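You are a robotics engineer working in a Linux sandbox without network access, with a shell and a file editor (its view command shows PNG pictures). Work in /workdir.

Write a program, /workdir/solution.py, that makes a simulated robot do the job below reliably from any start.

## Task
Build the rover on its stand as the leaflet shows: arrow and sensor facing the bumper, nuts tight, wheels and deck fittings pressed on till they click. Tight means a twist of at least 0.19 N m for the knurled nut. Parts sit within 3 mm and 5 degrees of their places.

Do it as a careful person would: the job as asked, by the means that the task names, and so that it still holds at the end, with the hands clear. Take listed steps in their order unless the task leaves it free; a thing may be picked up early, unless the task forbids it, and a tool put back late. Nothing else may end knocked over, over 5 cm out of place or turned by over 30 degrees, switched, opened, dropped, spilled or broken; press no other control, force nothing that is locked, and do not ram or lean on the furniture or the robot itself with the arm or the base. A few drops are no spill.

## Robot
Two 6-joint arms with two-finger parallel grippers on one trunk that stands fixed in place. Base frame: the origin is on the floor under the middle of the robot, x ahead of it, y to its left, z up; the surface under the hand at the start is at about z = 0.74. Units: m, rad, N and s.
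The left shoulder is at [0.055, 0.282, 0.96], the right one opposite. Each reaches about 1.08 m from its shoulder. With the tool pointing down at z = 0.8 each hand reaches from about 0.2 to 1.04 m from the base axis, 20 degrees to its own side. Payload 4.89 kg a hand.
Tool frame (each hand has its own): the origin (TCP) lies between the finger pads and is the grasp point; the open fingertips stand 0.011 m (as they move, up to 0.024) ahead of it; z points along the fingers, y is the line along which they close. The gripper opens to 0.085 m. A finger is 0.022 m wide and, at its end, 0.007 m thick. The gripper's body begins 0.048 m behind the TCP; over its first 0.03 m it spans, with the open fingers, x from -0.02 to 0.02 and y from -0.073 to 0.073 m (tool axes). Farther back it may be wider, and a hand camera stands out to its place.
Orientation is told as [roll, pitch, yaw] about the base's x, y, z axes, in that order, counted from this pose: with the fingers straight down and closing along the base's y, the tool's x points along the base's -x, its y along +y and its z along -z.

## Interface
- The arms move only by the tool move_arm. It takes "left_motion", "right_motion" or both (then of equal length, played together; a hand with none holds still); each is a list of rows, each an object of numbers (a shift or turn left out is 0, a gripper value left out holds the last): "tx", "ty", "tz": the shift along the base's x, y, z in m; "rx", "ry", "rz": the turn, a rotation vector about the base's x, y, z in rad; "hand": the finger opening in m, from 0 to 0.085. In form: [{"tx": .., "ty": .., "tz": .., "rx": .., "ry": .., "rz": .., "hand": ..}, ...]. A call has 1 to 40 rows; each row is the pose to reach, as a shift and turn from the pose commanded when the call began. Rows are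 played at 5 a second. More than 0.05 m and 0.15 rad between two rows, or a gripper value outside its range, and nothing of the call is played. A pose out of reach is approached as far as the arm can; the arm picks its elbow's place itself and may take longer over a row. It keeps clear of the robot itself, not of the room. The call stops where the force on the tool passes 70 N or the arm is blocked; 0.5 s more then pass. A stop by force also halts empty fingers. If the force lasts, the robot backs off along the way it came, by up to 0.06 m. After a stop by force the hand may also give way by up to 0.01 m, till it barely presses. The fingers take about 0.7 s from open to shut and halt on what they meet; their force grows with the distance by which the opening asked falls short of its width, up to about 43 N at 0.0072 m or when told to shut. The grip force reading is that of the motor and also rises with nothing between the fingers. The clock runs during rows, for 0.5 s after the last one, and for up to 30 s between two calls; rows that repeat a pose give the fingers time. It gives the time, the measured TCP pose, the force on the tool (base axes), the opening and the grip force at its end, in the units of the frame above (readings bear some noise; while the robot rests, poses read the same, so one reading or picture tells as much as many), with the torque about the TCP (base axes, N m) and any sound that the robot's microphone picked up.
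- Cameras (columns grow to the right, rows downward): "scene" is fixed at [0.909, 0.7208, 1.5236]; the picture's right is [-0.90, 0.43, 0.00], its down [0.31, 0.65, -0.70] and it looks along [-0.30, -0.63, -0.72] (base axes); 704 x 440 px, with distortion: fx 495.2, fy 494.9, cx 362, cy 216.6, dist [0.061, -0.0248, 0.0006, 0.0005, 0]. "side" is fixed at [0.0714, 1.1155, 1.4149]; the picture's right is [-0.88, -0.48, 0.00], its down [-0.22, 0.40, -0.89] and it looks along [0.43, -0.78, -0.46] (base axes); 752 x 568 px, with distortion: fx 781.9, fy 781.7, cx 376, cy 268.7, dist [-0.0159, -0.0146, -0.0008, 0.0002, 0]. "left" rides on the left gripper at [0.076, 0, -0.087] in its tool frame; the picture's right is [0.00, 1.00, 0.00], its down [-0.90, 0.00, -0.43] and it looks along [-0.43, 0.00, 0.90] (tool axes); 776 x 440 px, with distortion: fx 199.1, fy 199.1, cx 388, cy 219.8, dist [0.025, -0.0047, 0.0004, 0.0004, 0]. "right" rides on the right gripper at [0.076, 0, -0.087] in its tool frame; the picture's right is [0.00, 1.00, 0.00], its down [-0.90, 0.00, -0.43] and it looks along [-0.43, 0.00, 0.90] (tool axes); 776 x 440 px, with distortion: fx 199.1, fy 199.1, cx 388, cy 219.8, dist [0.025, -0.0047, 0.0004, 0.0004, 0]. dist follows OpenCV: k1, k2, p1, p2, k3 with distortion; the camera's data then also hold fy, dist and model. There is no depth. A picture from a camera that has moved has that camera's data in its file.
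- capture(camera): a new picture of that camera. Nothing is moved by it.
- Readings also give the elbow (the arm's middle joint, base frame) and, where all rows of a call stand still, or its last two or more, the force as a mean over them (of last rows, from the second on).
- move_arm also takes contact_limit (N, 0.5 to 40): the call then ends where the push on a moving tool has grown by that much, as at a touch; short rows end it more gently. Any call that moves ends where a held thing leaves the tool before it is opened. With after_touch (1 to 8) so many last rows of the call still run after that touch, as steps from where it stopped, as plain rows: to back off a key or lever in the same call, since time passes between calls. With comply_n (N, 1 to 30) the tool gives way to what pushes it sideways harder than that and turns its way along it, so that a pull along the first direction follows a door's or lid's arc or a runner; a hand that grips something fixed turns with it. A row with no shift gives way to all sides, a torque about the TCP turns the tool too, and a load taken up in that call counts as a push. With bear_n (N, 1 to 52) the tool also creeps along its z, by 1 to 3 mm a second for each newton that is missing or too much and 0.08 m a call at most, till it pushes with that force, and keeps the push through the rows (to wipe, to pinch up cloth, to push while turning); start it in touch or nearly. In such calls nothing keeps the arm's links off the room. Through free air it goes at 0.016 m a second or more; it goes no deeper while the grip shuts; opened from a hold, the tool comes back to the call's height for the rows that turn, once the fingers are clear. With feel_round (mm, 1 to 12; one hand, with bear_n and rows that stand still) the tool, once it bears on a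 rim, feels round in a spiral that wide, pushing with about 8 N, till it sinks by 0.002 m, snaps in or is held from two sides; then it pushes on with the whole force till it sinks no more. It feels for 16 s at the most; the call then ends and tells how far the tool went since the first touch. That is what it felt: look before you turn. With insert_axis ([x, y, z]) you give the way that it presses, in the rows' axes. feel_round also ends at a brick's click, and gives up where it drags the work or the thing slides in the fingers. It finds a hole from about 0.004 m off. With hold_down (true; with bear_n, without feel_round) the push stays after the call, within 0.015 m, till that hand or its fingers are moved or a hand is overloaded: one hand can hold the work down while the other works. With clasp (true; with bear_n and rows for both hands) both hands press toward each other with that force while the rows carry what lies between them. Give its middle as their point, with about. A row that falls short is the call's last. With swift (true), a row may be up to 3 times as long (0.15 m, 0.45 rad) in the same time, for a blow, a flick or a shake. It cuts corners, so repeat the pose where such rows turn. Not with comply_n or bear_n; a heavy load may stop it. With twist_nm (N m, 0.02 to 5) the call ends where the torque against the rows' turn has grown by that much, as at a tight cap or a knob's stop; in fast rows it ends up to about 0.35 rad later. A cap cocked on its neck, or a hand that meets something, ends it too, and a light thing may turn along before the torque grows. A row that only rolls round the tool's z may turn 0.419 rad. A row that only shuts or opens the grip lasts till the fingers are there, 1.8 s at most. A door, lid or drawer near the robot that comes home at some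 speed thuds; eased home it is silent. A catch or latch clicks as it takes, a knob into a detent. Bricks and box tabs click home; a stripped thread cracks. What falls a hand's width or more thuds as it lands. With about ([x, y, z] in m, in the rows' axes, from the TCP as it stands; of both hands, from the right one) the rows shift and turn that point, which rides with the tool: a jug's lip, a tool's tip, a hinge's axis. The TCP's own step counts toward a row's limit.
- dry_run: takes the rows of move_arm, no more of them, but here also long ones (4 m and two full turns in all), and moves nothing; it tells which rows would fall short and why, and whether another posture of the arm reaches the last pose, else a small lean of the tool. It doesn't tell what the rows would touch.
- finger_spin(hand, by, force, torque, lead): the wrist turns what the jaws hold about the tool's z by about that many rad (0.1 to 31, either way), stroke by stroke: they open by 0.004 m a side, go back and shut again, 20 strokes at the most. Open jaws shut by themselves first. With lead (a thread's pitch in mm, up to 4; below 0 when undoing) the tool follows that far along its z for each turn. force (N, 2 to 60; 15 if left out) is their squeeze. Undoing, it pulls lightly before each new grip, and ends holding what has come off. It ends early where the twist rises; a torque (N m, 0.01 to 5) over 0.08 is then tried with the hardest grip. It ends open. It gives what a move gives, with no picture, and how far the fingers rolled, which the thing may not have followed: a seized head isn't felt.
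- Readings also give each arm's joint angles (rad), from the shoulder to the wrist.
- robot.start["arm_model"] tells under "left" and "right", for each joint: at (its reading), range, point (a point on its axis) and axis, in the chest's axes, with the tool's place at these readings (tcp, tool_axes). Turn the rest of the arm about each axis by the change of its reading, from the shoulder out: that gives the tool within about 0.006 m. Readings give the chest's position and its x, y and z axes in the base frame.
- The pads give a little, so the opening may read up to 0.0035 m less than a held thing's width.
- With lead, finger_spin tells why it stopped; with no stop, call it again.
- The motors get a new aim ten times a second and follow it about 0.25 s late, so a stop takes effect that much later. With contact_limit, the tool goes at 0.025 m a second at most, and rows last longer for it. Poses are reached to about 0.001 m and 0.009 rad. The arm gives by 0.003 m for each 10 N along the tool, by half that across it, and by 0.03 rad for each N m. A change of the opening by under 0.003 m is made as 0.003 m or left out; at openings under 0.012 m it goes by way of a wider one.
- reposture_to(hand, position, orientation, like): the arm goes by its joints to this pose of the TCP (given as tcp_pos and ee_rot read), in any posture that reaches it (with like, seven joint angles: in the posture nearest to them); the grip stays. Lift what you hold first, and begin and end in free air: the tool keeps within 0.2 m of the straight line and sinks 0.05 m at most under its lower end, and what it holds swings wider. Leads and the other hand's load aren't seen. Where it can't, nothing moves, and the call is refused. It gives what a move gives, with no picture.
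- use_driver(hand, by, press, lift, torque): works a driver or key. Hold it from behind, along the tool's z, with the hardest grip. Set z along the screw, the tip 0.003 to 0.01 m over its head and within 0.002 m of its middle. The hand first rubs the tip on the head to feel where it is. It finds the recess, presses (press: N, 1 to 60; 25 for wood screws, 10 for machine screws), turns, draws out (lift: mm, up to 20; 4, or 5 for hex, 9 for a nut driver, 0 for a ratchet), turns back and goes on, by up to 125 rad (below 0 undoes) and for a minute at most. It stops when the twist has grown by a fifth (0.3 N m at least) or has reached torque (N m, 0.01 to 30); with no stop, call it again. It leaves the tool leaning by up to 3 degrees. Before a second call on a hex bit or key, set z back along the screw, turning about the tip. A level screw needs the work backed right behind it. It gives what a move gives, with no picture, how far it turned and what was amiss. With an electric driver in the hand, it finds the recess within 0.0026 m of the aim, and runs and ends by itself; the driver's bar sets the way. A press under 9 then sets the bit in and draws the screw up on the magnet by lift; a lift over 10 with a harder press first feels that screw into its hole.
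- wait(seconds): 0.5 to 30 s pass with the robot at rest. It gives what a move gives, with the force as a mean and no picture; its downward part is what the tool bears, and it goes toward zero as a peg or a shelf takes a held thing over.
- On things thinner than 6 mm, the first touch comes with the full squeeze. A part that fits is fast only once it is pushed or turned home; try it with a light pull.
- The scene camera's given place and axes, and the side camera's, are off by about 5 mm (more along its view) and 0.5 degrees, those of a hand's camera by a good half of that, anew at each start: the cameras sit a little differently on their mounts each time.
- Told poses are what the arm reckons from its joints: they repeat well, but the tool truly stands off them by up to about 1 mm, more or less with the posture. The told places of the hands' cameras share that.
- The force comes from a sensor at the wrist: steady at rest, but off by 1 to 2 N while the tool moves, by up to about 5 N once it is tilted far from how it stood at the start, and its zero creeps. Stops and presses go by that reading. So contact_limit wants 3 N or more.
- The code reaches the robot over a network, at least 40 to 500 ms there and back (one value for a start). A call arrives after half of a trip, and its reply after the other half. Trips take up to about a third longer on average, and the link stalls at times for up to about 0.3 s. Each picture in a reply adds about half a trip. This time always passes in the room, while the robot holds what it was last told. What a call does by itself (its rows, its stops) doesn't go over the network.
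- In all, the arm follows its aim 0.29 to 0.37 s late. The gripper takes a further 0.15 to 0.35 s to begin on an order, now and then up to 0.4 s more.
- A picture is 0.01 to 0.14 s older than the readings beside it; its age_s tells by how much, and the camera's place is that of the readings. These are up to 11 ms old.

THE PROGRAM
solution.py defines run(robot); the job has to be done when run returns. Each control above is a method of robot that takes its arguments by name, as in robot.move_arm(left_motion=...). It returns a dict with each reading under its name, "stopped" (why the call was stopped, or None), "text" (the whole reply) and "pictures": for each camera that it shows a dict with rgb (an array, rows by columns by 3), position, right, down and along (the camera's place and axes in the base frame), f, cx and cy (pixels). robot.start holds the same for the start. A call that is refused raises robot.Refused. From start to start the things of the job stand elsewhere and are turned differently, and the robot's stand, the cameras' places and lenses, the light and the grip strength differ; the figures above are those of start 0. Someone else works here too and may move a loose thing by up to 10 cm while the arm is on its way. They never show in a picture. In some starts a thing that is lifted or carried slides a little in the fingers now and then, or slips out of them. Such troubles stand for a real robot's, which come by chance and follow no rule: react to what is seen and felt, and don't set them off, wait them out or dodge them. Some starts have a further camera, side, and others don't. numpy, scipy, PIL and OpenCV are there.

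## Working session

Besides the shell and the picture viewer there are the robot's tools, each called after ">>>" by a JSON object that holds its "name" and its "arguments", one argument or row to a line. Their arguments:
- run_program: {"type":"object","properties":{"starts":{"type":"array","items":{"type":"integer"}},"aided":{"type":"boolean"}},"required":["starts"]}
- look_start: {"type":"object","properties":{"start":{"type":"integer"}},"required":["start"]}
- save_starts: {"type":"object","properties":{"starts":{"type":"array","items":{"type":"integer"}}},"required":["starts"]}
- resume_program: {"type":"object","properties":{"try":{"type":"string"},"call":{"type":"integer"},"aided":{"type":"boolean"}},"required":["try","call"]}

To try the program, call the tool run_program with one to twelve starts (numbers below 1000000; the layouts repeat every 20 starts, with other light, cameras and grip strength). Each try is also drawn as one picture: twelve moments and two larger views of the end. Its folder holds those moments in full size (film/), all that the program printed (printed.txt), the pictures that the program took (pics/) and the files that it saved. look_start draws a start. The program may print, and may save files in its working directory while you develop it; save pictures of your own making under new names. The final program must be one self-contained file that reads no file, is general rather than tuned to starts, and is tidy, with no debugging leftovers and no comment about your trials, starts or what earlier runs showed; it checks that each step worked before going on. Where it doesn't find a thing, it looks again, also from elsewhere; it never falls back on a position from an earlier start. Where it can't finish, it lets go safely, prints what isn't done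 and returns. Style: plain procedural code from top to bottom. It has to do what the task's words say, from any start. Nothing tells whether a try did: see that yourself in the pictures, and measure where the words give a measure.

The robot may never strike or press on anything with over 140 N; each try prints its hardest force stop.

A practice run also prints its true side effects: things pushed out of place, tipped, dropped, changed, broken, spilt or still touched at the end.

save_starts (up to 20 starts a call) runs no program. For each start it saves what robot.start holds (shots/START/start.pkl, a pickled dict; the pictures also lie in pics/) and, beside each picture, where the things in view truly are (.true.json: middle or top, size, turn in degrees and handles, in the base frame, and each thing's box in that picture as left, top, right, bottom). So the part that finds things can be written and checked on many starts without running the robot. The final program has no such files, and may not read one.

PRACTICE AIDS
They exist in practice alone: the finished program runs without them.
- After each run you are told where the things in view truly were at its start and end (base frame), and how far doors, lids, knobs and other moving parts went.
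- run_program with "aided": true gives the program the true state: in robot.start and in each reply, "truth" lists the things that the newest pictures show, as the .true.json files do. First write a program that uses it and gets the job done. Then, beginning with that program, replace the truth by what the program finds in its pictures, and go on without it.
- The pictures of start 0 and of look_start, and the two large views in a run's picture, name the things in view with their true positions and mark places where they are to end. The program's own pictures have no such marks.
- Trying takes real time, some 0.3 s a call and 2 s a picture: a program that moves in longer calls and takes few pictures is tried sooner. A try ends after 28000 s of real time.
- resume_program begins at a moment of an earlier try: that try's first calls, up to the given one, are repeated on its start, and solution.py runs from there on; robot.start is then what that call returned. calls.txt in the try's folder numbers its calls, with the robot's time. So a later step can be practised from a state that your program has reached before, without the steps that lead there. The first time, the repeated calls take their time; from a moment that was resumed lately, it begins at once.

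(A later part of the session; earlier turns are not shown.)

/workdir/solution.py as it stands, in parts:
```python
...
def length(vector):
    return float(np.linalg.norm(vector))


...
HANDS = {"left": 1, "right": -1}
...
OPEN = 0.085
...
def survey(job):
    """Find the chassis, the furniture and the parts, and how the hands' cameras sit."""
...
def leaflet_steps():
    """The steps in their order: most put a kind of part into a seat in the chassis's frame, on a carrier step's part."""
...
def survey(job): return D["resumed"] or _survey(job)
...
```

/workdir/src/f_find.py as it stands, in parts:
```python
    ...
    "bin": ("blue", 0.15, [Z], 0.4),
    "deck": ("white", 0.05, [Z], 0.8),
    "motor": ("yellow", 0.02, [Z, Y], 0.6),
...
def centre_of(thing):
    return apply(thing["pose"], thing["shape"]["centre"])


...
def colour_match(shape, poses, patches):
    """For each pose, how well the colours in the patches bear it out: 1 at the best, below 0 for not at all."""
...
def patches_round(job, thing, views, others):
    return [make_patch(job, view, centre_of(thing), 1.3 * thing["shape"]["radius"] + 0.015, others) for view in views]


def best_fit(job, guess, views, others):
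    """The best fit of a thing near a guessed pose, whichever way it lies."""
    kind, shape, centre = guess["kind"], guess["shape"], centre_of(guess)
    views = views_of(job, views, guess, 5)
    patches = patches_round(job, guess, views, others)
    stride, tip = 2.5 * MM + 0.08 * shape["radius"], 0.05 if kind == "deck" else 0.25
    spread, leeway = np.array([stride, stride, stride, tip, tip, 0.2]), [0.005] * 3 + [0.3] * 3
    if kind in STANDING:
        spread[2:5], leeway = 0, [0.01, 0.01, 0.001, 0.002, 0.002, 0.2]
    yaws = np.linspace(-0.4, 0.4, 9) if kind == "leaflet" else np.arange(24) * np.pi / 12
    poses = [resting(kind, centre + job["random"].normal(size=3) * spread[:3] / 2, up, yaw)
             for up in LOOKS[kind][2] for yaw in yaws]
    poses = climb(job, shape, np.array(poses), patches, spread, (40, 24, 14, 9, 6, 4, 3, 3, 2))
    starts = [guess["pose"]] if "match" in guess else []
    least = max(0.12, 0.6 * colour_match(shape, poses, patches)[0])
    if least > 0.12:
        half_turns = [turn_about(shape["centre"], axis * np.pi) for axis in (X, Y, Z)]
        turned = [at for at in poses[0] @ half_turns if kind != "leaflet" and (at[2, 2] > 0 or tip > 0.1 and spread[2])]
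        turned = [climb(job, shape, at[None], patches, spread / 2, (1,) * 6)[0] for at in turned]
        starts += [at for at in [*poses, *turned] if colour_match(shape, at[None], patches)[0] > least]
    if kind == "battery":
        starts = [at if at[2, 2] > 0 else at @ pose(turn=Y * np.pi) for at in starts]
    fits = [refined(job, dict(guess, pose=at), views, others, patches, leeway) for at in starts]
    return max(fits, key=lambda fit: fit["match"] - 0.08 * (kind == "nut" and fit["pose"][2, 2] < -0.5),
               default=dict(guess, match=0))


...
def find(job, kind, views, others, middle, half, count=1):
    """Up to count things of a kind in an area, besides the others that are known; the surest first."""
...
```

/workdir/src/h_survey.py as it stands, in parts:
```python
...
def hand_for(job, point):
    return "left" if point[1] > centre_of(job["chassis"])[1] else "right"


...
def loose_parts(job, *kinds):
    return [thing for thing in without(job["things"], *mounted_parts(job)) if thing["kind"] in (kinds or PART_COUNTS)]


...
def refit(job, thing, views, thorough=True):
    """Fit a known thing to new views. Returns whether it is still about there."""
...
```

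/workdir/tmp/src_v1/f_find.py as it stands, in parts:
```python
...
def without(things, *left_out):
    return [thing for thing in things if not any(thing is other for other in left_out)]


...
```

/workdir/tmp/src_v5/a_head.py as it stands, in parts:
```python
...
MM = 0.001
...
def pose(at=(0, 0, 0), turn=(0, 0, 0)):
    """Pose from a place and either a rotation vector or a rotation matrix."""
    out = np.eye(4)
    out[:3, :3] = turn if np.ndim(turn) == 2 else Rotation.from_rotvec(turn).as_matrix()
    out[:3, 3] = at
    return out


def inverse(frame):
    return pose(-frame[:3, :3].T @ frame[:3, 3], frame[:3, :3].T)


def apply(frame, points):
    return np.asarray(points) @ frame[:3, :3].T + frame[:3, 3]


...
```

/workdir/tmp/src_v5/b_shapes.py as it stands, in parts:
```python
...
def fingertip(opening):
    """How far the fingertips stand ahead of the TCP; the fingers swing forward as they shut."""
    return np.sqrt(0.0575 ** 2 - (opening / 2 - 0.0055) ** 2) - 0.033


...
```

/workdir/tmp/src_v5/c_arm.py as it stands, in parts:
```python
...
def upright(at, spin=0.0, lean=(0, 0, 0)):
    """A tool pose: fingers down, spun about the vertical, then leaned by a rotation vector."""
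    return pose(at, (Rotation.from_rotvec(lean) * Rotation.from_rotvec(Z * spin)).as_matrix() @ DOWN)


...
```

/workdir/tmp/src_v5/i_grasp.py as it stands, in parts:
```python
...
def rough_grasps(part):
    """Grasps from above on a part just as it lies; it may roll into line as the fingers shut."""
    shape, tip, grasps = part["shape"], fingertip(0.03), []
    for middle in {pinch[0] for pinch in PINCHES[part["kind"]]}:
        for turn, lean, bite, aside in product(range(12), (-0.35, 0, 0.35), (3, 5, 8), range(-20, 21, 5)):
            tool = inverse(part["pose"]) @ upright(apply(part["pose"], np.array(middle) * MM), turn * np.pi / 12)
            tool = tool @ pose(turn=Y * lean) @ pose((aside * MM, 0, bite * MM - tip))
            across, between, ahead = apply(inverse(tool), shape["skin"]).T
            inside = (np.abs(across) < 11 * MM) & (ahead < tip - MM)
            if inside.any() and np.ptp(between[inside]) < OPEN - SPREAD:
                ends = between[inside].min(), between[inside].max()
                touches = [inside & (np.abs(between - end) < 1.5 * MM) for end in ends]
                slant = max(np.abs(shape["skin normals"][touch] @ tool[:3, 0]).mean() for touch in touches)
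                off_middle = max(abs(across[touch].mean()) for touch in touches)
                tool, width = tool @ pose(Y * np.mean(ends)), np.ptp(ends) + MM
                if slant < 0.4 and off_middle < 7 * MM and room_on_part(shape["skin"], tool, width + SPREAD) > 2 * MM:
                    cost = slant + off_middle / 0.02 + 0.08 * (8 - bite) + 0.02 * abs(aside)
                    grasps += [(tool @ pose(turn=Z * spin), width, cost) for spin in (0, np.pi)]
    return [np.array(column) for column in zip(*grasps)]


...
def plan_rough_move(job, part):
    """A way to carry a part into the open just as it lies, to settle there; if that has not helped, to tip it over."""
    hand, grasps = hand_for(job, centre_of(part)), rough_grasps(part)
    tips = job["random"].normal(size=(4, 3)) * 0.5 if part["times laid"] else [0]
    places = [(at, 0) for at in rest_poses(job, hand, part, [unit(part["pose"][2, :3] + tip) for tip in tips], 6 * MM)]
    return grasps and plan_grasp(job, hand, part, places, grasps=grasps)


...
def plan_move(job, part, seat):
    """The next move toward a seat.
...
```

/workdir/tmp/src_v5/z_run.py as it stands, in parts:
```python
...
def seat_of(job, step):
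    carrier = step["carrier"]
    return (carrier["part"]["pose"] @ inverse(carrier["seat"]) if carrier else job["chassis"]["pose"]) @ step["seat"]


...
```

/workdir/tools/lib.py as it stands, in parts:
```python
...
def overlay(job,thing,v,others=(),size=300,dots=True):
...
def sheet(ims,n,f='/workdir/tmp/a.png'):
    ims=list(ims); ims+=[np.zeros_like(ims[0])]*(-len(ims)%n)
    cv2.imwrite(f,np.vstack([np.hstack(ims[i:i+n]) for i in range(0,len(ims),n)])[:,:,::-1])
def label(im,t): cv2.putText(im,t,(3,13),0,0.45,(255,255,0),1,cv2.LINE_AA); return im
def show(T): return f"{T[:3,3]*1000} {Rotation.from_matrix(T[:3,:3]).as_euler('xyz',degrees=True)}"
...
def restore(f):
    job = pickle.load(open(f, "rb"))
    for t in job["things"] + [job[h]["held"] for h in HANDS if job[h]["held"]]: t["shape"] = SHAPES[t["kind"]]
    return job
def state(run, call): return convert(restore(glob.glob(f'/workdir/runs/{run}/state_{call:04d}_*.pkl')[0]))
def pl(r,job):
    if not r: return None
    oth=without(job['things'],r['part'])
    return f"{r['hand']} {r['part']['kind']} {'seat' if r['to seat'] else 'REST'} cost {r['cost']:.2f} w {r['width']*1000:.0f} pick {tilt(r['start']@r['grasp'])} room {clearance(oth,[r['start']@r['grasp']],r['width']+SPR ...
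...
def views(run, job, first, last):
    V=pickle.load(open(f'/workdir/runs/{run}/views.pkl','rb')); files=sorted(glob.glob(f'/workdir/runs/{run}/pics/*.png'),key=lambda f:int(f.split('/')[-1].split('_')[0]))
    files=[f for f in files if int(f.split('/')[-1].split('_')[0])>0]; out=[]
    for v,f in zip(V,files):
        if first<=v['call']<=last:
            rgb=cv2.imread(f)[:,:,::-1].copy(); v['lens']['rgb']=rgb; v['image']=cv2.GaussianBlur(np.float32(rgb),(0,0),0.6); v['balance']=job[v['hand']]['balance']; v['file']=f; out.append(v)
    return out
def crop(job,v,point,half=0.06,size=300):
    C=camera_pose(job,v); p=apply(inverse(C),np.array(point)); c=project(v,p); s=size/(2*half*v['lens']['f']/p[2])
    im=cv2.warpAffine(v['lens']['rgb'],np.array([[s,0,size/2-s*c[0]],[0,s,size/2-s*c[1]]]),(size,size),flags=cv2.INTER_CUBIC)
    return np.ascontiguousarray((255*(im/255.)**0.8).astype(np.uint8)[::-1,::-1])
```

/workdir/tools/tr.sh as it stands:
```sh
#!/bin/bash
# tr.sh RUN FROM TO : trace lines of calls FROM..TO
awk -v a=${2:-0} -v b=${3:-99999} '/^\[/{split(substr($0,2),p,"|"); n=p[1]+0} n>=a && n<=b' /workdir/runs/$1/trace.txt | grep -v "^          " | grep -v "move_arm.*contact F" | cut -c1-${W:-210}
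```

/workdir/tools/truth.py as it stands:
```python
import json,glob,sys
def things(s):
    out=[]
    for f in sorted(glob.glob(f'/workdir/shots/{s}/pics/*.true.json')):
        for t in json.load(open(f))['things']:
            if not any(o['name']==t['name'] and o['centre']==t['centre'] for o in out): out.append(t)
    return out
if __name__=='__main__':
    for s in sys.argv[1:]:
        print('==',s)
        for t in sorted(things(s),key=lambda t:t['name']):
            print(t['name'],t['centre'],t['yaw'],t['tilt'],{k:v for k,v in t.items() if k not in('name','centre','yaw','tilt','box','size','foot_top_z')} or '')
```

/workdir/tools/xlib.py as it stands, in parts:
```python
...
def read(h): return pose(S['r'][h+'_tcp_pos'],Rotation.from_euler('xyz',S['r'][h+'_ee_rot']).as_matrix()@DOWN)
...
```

```bash
cd /workdir && tools/tr.sh 021_start231 341 402 | cut -c1-260; ls runs/021_start231/ | head -50
```

```text
[341|609]  pick True w 0.056
[341|609]  seated deck False [15.9 32.6 -0.4][ 0.1 -0.3 12.6]
[350|625]  rover True 0.58 [ 0.3 -0.1  0.1][0. 0. 0.] helper [-0.2  0.5  0. ]
[350|625]  line_up True grip change [-0.4 -0.1  0.5][-0.   0.3  0.1] [1.11, 1.12] w 0.056
[352|628]  approach left short 27.6 off [ 0.8  0.  27.6][0.1 0.1 0. ] F [-2.6  0.   6.7]
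[353|629]  move_arm left {'contact_limit': 8} | stopped in row 1 (left hand): the held thing left the tool; the commanded pose is now the measured one F [-2.0, 0.1, 0.9] w 0.0
[355|633]  search deck [700.4  39.6 882.1]
[363|639]  find deck [(np.float64(0.82), array([701.6,  32.4, 806.7]))]
[369|650]  refit deck True 1.26 [700.7  28.8 813.7][32.3 -0.2  0.2] moved [-0.9 -2.   3.3]
[369|650] == deck real 952s
[376|661]  refit deck True 1.40 [700.1  28.5 812.8][32.7  0.   0.2] moved [-0.7 -0.3 -0.9]
[376|661]  plan right deck REST least 0.8 cost 0.95 w 51 pick spin -0 lean 20 room [7.4] place spin -0 lean 20 room [12.] grip [-16.2  -2.1  12.6] 1.2s
[381|672]  approach right short 0.2 off [-0.   0.1  0.2][-0.1 -0.2  0.1] F [ 0.5  0.4 -0.8]
[384|678]  pick False w 0.0592
[384|678] == deck real 983s
[390|685]  refit deck False -0.05 [700.   28.5 812.7][32.7  0.   0.2] moved [0. 0. 0.]
[390|685]  search deck [700.   30.7 809.3]
[398|695]  find deck []
[398|695] == deck real 1008s
[398|695]  search deck [727.8 -49.4 782.1]
calls.txt
film
film.png
pics
printed.txt
sheet_0064_front_left_motor.jpg
sheet_0095_front_left_motor.jpg
sheet_0127_front_right_motor.jpg
sheet_0160_rear_left_motor.jpg
sheet_0193_rear_right_motor.jpg
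sheet_0228_battery.jpg
sheet_0262_battery.jpg
sheet_0294_deck.jpg
sheet_0329_deck.jpg
sheet_0369_deck.jpg
sheet_0384_deck.jpg
sheet_0613_deck.jpg
solution.py
state_0064_front_left_motor.pkl
state_0095_front_left_motor.pkl
state_0127_front_right_motor.pkl
state_0160_rear_left_motor.pkl
state_0193_rear_right_motor.pkl
state_0228_battery.pkl
state_0262_battery.pkl
state_0294_deck.pkl
state_0329_deck.pkl
state_0369_deck.pkl
state_0384_deck.pkl
state_0398_deck.pkl
state_0469_deck.pkl
state_0541_deck.pkl
state_0613_deck.pkl
state_0691_deck.pkl
state_0763_deck.pkl
state_0835_deck.pkl
state_0908_deck.pkl
state_0980_deck.pkl
state_1052_deck.pkl
state_1126_deck.pkl
state_1198_deck.pkl
state_1270_deck.pkl
state_1342_deck.pkl
state_1414_deck.pkl
state_1487_deck.pkl
state_1559_deck.pkl
state_1631_deck.pkl
state_1703_deck.pkl
state_1775_deck.pkl
state_1848_end.pkl
```

```bash
cd /workdir && sed -n '378,386p' runs/021_start231/calls.txt | cut -c1-400; cat > tmp/t8.py <<'E'
exec(open('/workdir/tools/lib.py').read())
run='021_start231'; job=state(run,384); V=views(run,job,370,398)
ims=[label(crop(job,v,(0.70,0.03,0.80),0.12),str(v['call'])) for v in V]
sheet(ims,4)
E
python3 tmp/t8.py
```

```text
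378 665.8 s capture
379 667.4 s move_arm
380 670.0 s move_arm
381 671.7 s move_arm
382 673.9 s move_arm
383 675.6 s move_arm
384 677.6 s move_arm
385 679.0 s move_arm
386 679.2 s capture
```

View /workdir/tmp/a.png

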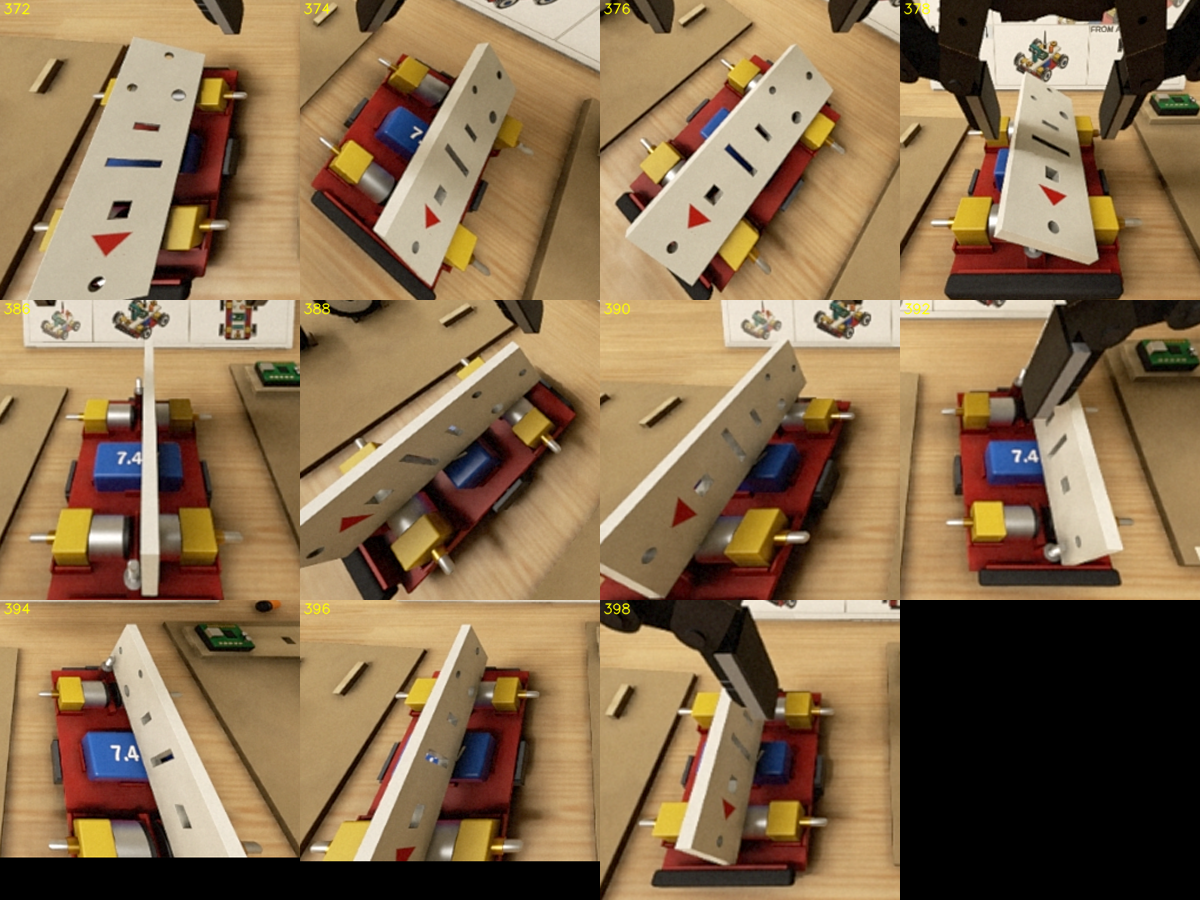

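```bash
cd /workdir && python3 - <<'E'
def sub(f,a,b):
    s=open(f).read(); assert s.count(a)==1,(f,a,s.count(a)); open(f,'w').write(s.replace(a,b))
sub('src/f_find.py','''"deck": ("white", 0.05, [Z], 0.8),''','''"deck": ("white", 0.05, [Z, Z + Y, Z - Y, Y, -Y], 0.8),''')
sub('src/f_find.py','''    stride, tip = 2.5 * MM + 0.08 * shape["radius"], 0.05 if kind == "deck" else 0.25
''','''    stride, tip = 2.5 * MM + 0.08 * shape["radius"], 0.1 if kind == "deck" else 0.25
''')
sub('src/f_find.py','''        turned = [at for at in poses[0] @ half_turns if kind != "leaflet" and (at[2, 2] > 0 or tip > 0.1 and spread[2])]
''','''        turned = [at for at in poses[0] @ half_turns if kind != "leaflet" and (at[2, 2] > -0.5 or tip > 0.1 and spread[2])]
''')
sub('src/i_grasp.py','''        for turn, lean, bite, aside in product(range(12), (-0.35, 0, 0.35), (3, 5, 8), range(-20, 21, 5)):
            tool = inverse(part["pose"]) @ upright(apply(part["pose"], np.array(middle) * MM), turn * np.pi / 12)
            tool = tool @ pose(turn=Y * lean) @ pose((aside * MM, 0, bite * MM - tip))
''','''        for turn, roll, lean, bite, aside in product(range(12), leans, leans, (3, 5, 8, 14), range(-20, 21, 5)):
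            tool = inverse(part["pose"]) @ upright(apply(part["pose"], np.array(middle) * MM), turn * np.pi / 12)
            tool = tool @ pose(turn=(roll, lean, 0)) @ pose((aside * MM, 0, bite * MM - tip))
''')
sub('src/i_grasp.py','''    shape, tip, grasps = part["shape"], fingertip(0.03), []''','''    shape, tip, leans, grasps = part["shape"], fingertip(0.03), (-0.35, 0, 0.35), []''')
sub('src/i_grasp.py','''                    cost = slant + off_middle / 0.02 + 0.08 * (8 - bite) + 0.02 * abs(aside)
''','''                    skew = np.ptp([ahead[touch].mean() for touch in touches]) / width
                    cost = slant + skew + off_middle / 0.02 + 0.08 * abs(8 - bite) + 0.02 * abs(aside)
''')
sub('src/i_grasp.py','''    """A way to carry a part into the open just as it lies, to settle there; if that has not helped, to tip it over."""
    hand, grasps = hand_for(job, centre_of(part)), rough_grasps(part)
    tips = job["random"].normal(size=(4, 3)) * 0.5 if part["times laid"] else [0]
''','''    """A way to carry a part into the open to settle there: the deck tipped toward its right side, others just as they lie.

    If that has not helped, they are tipped over.
    """
    hand, grasps = hand_for(job, centre_of(part)), rough_grasps(part)
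    tips = [Z] if part["kind"] == "deck" else job["random"].normal(size=(4, 3)) * 0.5 if part["times laid"] else [0]
''')
E
cat > tmp/t8.py <<'E'
exec(open('/workdir/tools/lib.py').read())
run='021_start231'; job=state(run,369); 
deck=loose_parts(job,'deck')[0]; step=[s for s in job['steps'] if s['kind']=='deck'][0]; seat=seat_of(job,step)
t=time.time(); p=plan_move(job,deck,seat); print(pl(p,job),time.time()-t); print(show(p['grasp']))
job=state(run,384); V=views(run,job,386,390); deck=loose_parts(job,'deck')[0]
for i in range(3):
    d=dict(deck); job2=dict(job,things=without(job['things'],deck)+[d]); print(refit(job2,d,V),d['match'],show(d['pose']))
V=views(run,job,392,398); job['things']=without(job['things'],deck)
for i in range(3):
    r=find(job,'deck',V,job['things'],centre_of(deck),(0.2,0.25),2); print([(round(x['match'],2),show(x['pose'])) for x in r])
job['things'].append(d); t=time.time(); p=plan_move(job,d,seat); print(pl(p,job),time.time()-t); print(show(p['grasp']))
E
export OMP_NUM_THREADS=1 OPENBLAS_NUM_THREADS=1; python3 tmp/t8.py
```

```text
right deck seat cost 1.34 w 56 pick (0,32) room [2.64] place (0,0) room [6.68] grip [-0.    0.   14.37] up [-0. -0.  1.] 7.754574537277222
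[-0.    0.   14.37] [180.   0. 180.]
False 1.318038341630115 [700.    28.51 812.69] [32.72  0.01  0.17]
False 1.318038341630115 [700.    28.51 812.69] [32.72  0.01  0.17]
False 1.318038341630115 [700.    28.51 812.69] [32.72  0.01  0.17]
[(np.float64(0.91), '[701.32  26.3  819.22] [89.6   0.56 -0.47]')]
[(np.float64(0.91), '[701.34  26.3  819.22] [89.6   0.57 -0.48]')]
[(np.float64(0.92), '[701.28  26.3  819.23] [89.6   0.56 -0.47]')]
right deck REST cost 0.25 w 57 pick (0,20) room [5.41] place (-0,4) room [12.] grip [-0.01 -0.88 11.81] up [-0.    0.28  0.96] 3.1546630859375
[-0.02  3.44 11.33] [-167.34    0.1   179.86]
```

```bash
cd /workdir && cat > tmp/t8.py <<'E'
exec(open('/workdir/tools/lib.py').read())
run='021_start231'
job=state(run,384); deck=loose_parts(job,'deck')[0];step=[s for s in job['steps'] if s['kind']=='deck'][0]; seat=seat_of(job,step)
V=views(run,job,392,398); job['things']=without(job['things'],deck)
d=find(job,'deck',V,job['things'],centre_of(deck),(0.2,0.25),2)[0]
V=views(run,job,386,390)
f=best_fit(job,d,V,job['things']); print(f['match'],show(f['pose']), colour_match(f['shape'],f['pose'][None],patches_round(job,f,V,job['things'])))
sheet([overlay(job,f,v,job['things'],400) for v in V],3)
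job['things'].append(d); t=time.time(); p=plan_move(job,d,seat); print(pl(p,job),time.time()-t); print(show(p['grasp']))
E
export OMP_NUM_THREADS=1 OPENBLAS_NUM_THREADS=1; python3 tmp/t8.py; grep -h "find deck\|refit deck" runs/02[01]*/trace.txt runs/019*/trace.txt | awk '{print $2,$4,$5}' | sort | uniq -c | sort -k3 | head -60
```

```text
0.8071090432101921 [701.09  26.52 818.93] [89.91  0.43 -0.26] [0.11]
right deck REST cost 0.47 w 9 pick (-0,0) room [12.] place (1,45) room [12.] grip [ 0.03 -4.07 15.68] up [-0.01  0.7   0.71] 9.934902906417847
[-0.15 15.71 -3.96] [ -90.4    -0.47 -179.43]
      1 refit False -0.05
      1 refit False 0.48
      1 refit True 1.26
      1 refit True 1.28
      1 refit True 1.32
      3 refit True 1.33
      2 refit True 1.34
      7 refit True 1.35
      1 refit True 1.36
      4 refit True 1.37
      5 refit True 1.38
      9 refit True 1.39
      6 refit True 1.40
      1 refit True 1.41
      1 refit True 1.42
      1 refit True 1.43
      3 refit True 1.46
      2 refit True 1.48
      1 refit True 1.49
      4 refit True 1.51
      6 refit True 1.52
      4 refit True 1.53
      1 refit True 1.54
      3 refit True 1.55
      7 refit True 1.56
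      1 refit True 1.57
      1 refit True 1.58
      4 refit True 1.59
      2 refit True 1.60
      1 refit True 1.61
      1 refit True 1.62
      1 refit True 1.65
      1 find [(np.float64(0.82), array([701.6,
      1 find [(np.float64(0.87), array([284.3,
      1 find [(np.float64(1.16), array([650.9,
      1 find [(np.float64(1.38), array([716.
      1 find [(np.float64(1.55), array([754.8,
      1 find [(np.float64(1.58), array([838.3,
      1 find [(np.float64(1.64), array([730.1,
      1 find [(np.float64(1.68), array([678.5,
    160 find [] 
```

View /workdir/tmp/a.png

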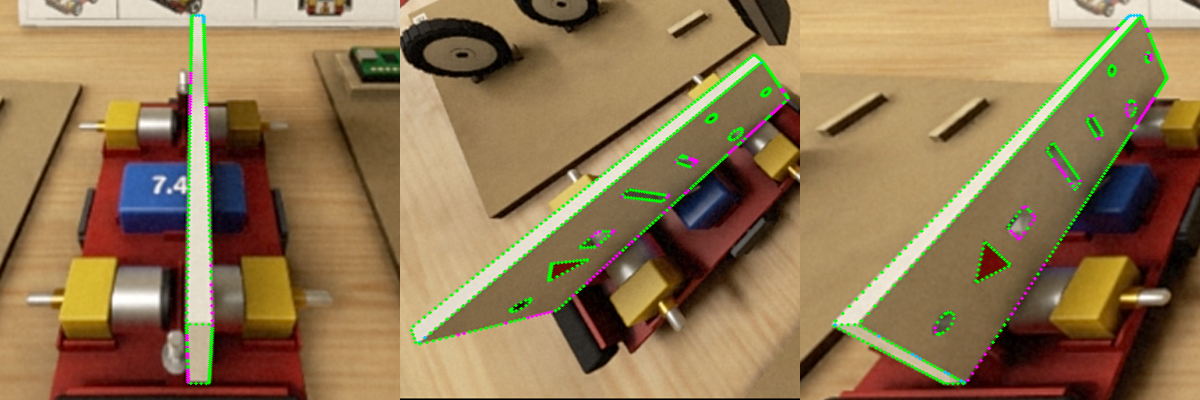

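```bash
cd /workdir && sed -i 's/\[Z, Z + Y, Z - Y, Y, -Y\], 0.8)/[Z, Z + Y, Z - Y, Y, -Y], 0.7)/' src/f_find.py && tools/build.sh && python3 -m pyflakes solution.py 2>/dev/null | head; cat > tmp/t9.py <<'E'
# replay a survey offline with the views of an earlier run
exec(open('/workdir/tools/lib.py').read())
import os
run=sys.argv[1]; f=sorted(glob.glob(f'/workdir/runs/{run}/state_*'))[0]; old=restore(f)
V=views(run,old,0,int(os.path.basename(f).split('_')[1])); print(len(V))
job=dict(old,things=[],chassis=None,steps=leaflet_steps())
for h in HANDS: job[h]['mount']=np.eye(4)
it=iter(V)
def views_from(job,hand,goals,opening=OPEN): return [v for v in (next(it,None) for g in goals if g is not None) if v]
def park(job,hand): return True
t=time.time(); print(survey(job),time.time()-t)
for t in job['things']:
    o=min((x for x in old['things'] if x['kind']==t['kind']),key=lambda x:length(centre_of(x)-centre_of(t)),default=None)
    print(t['kind'],round(t.get('match',0),2),centre_of(t)*1000,o and (centre_of(t)-centre_of(o))*1000)
E
export OMP_NUM_THREADS=1 OPENBLAS_NUM_THREADS=1; python3 tmp/t9.py 021_start208
```

```text
2000 solution.py
30
True 64.2340157032013
chassis 0.91 [594.5   90.63 775.27] [ 0. -0.  0.]
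leaflet 0.91 [898.37 105.58 869.31] [ 4.88  2.39 -1.18]
bin 0.6 [ 832.05 -495.83  781.85] [-5.65  2.72  1.36]
walls 0 [ 538.79  -22.99 1187.92] [ 1.11  0.59 -0.08]
deck 0.86 [730.23 319.43 761.91] [ 0.   -0.01 -0.03]
motor 0.87 [654.67 -90.15 761.93] [-0.   -0.01  0.02]
motor 0.86 [570.09 270.27 762.19] [ 0.01 -0.01 -0.03]
motor 0.84 [569.64 -90.28 761.94] [0.01 0.   0.01]
motor 0.74 [655.37 270.49 762.05] [ 0.   -0.01 -0.03]
wheel 0.87 [ 568.8  -189.88  777.14] [-0.03 -0.    0.02]
wheel 0.85 [ 655.4  -189.74  777.33] [ 0.02 -0.   -0.02]
wheel 0.76 [569.18 369.73 777.  ] [ 0.04  0.   -0.  ]
wheel 0.73 [654.53 369.87 776.64] [-0.05 -0.01 -0.03]
left tray 0 [649.73 364.22 744.35] [ 0.01 -0.01  0.  ]
right tray 0 [ 649.61 -183.9   748.85] [-0. -0.  0.]
antenna 1.04 [ 737.3  -239.43  794.72] [-0. -0. -0.]
battery 1.26 [523.83 478.75 760.81] [-0.02 -0.01 -0.01]
sensor 1.15 [ 772.86 -207.3   761.07] [-0.15 -0.08 -0.03]
board 1.07 [713.08 -47.42 764.45] [ 0.02 -0.13  0.1 ]
beacon 1.23 [ 639.73 -226.83  758.86] [-0.01 -0.01  0.01]
nut 1.04 [ 697.32 -343.08  751.11] [ 0.39  0.02 -1.06]
nut 0.84 [ 786.21 -324.44  753.7 ] [-1.76  0.03  2.47]
```

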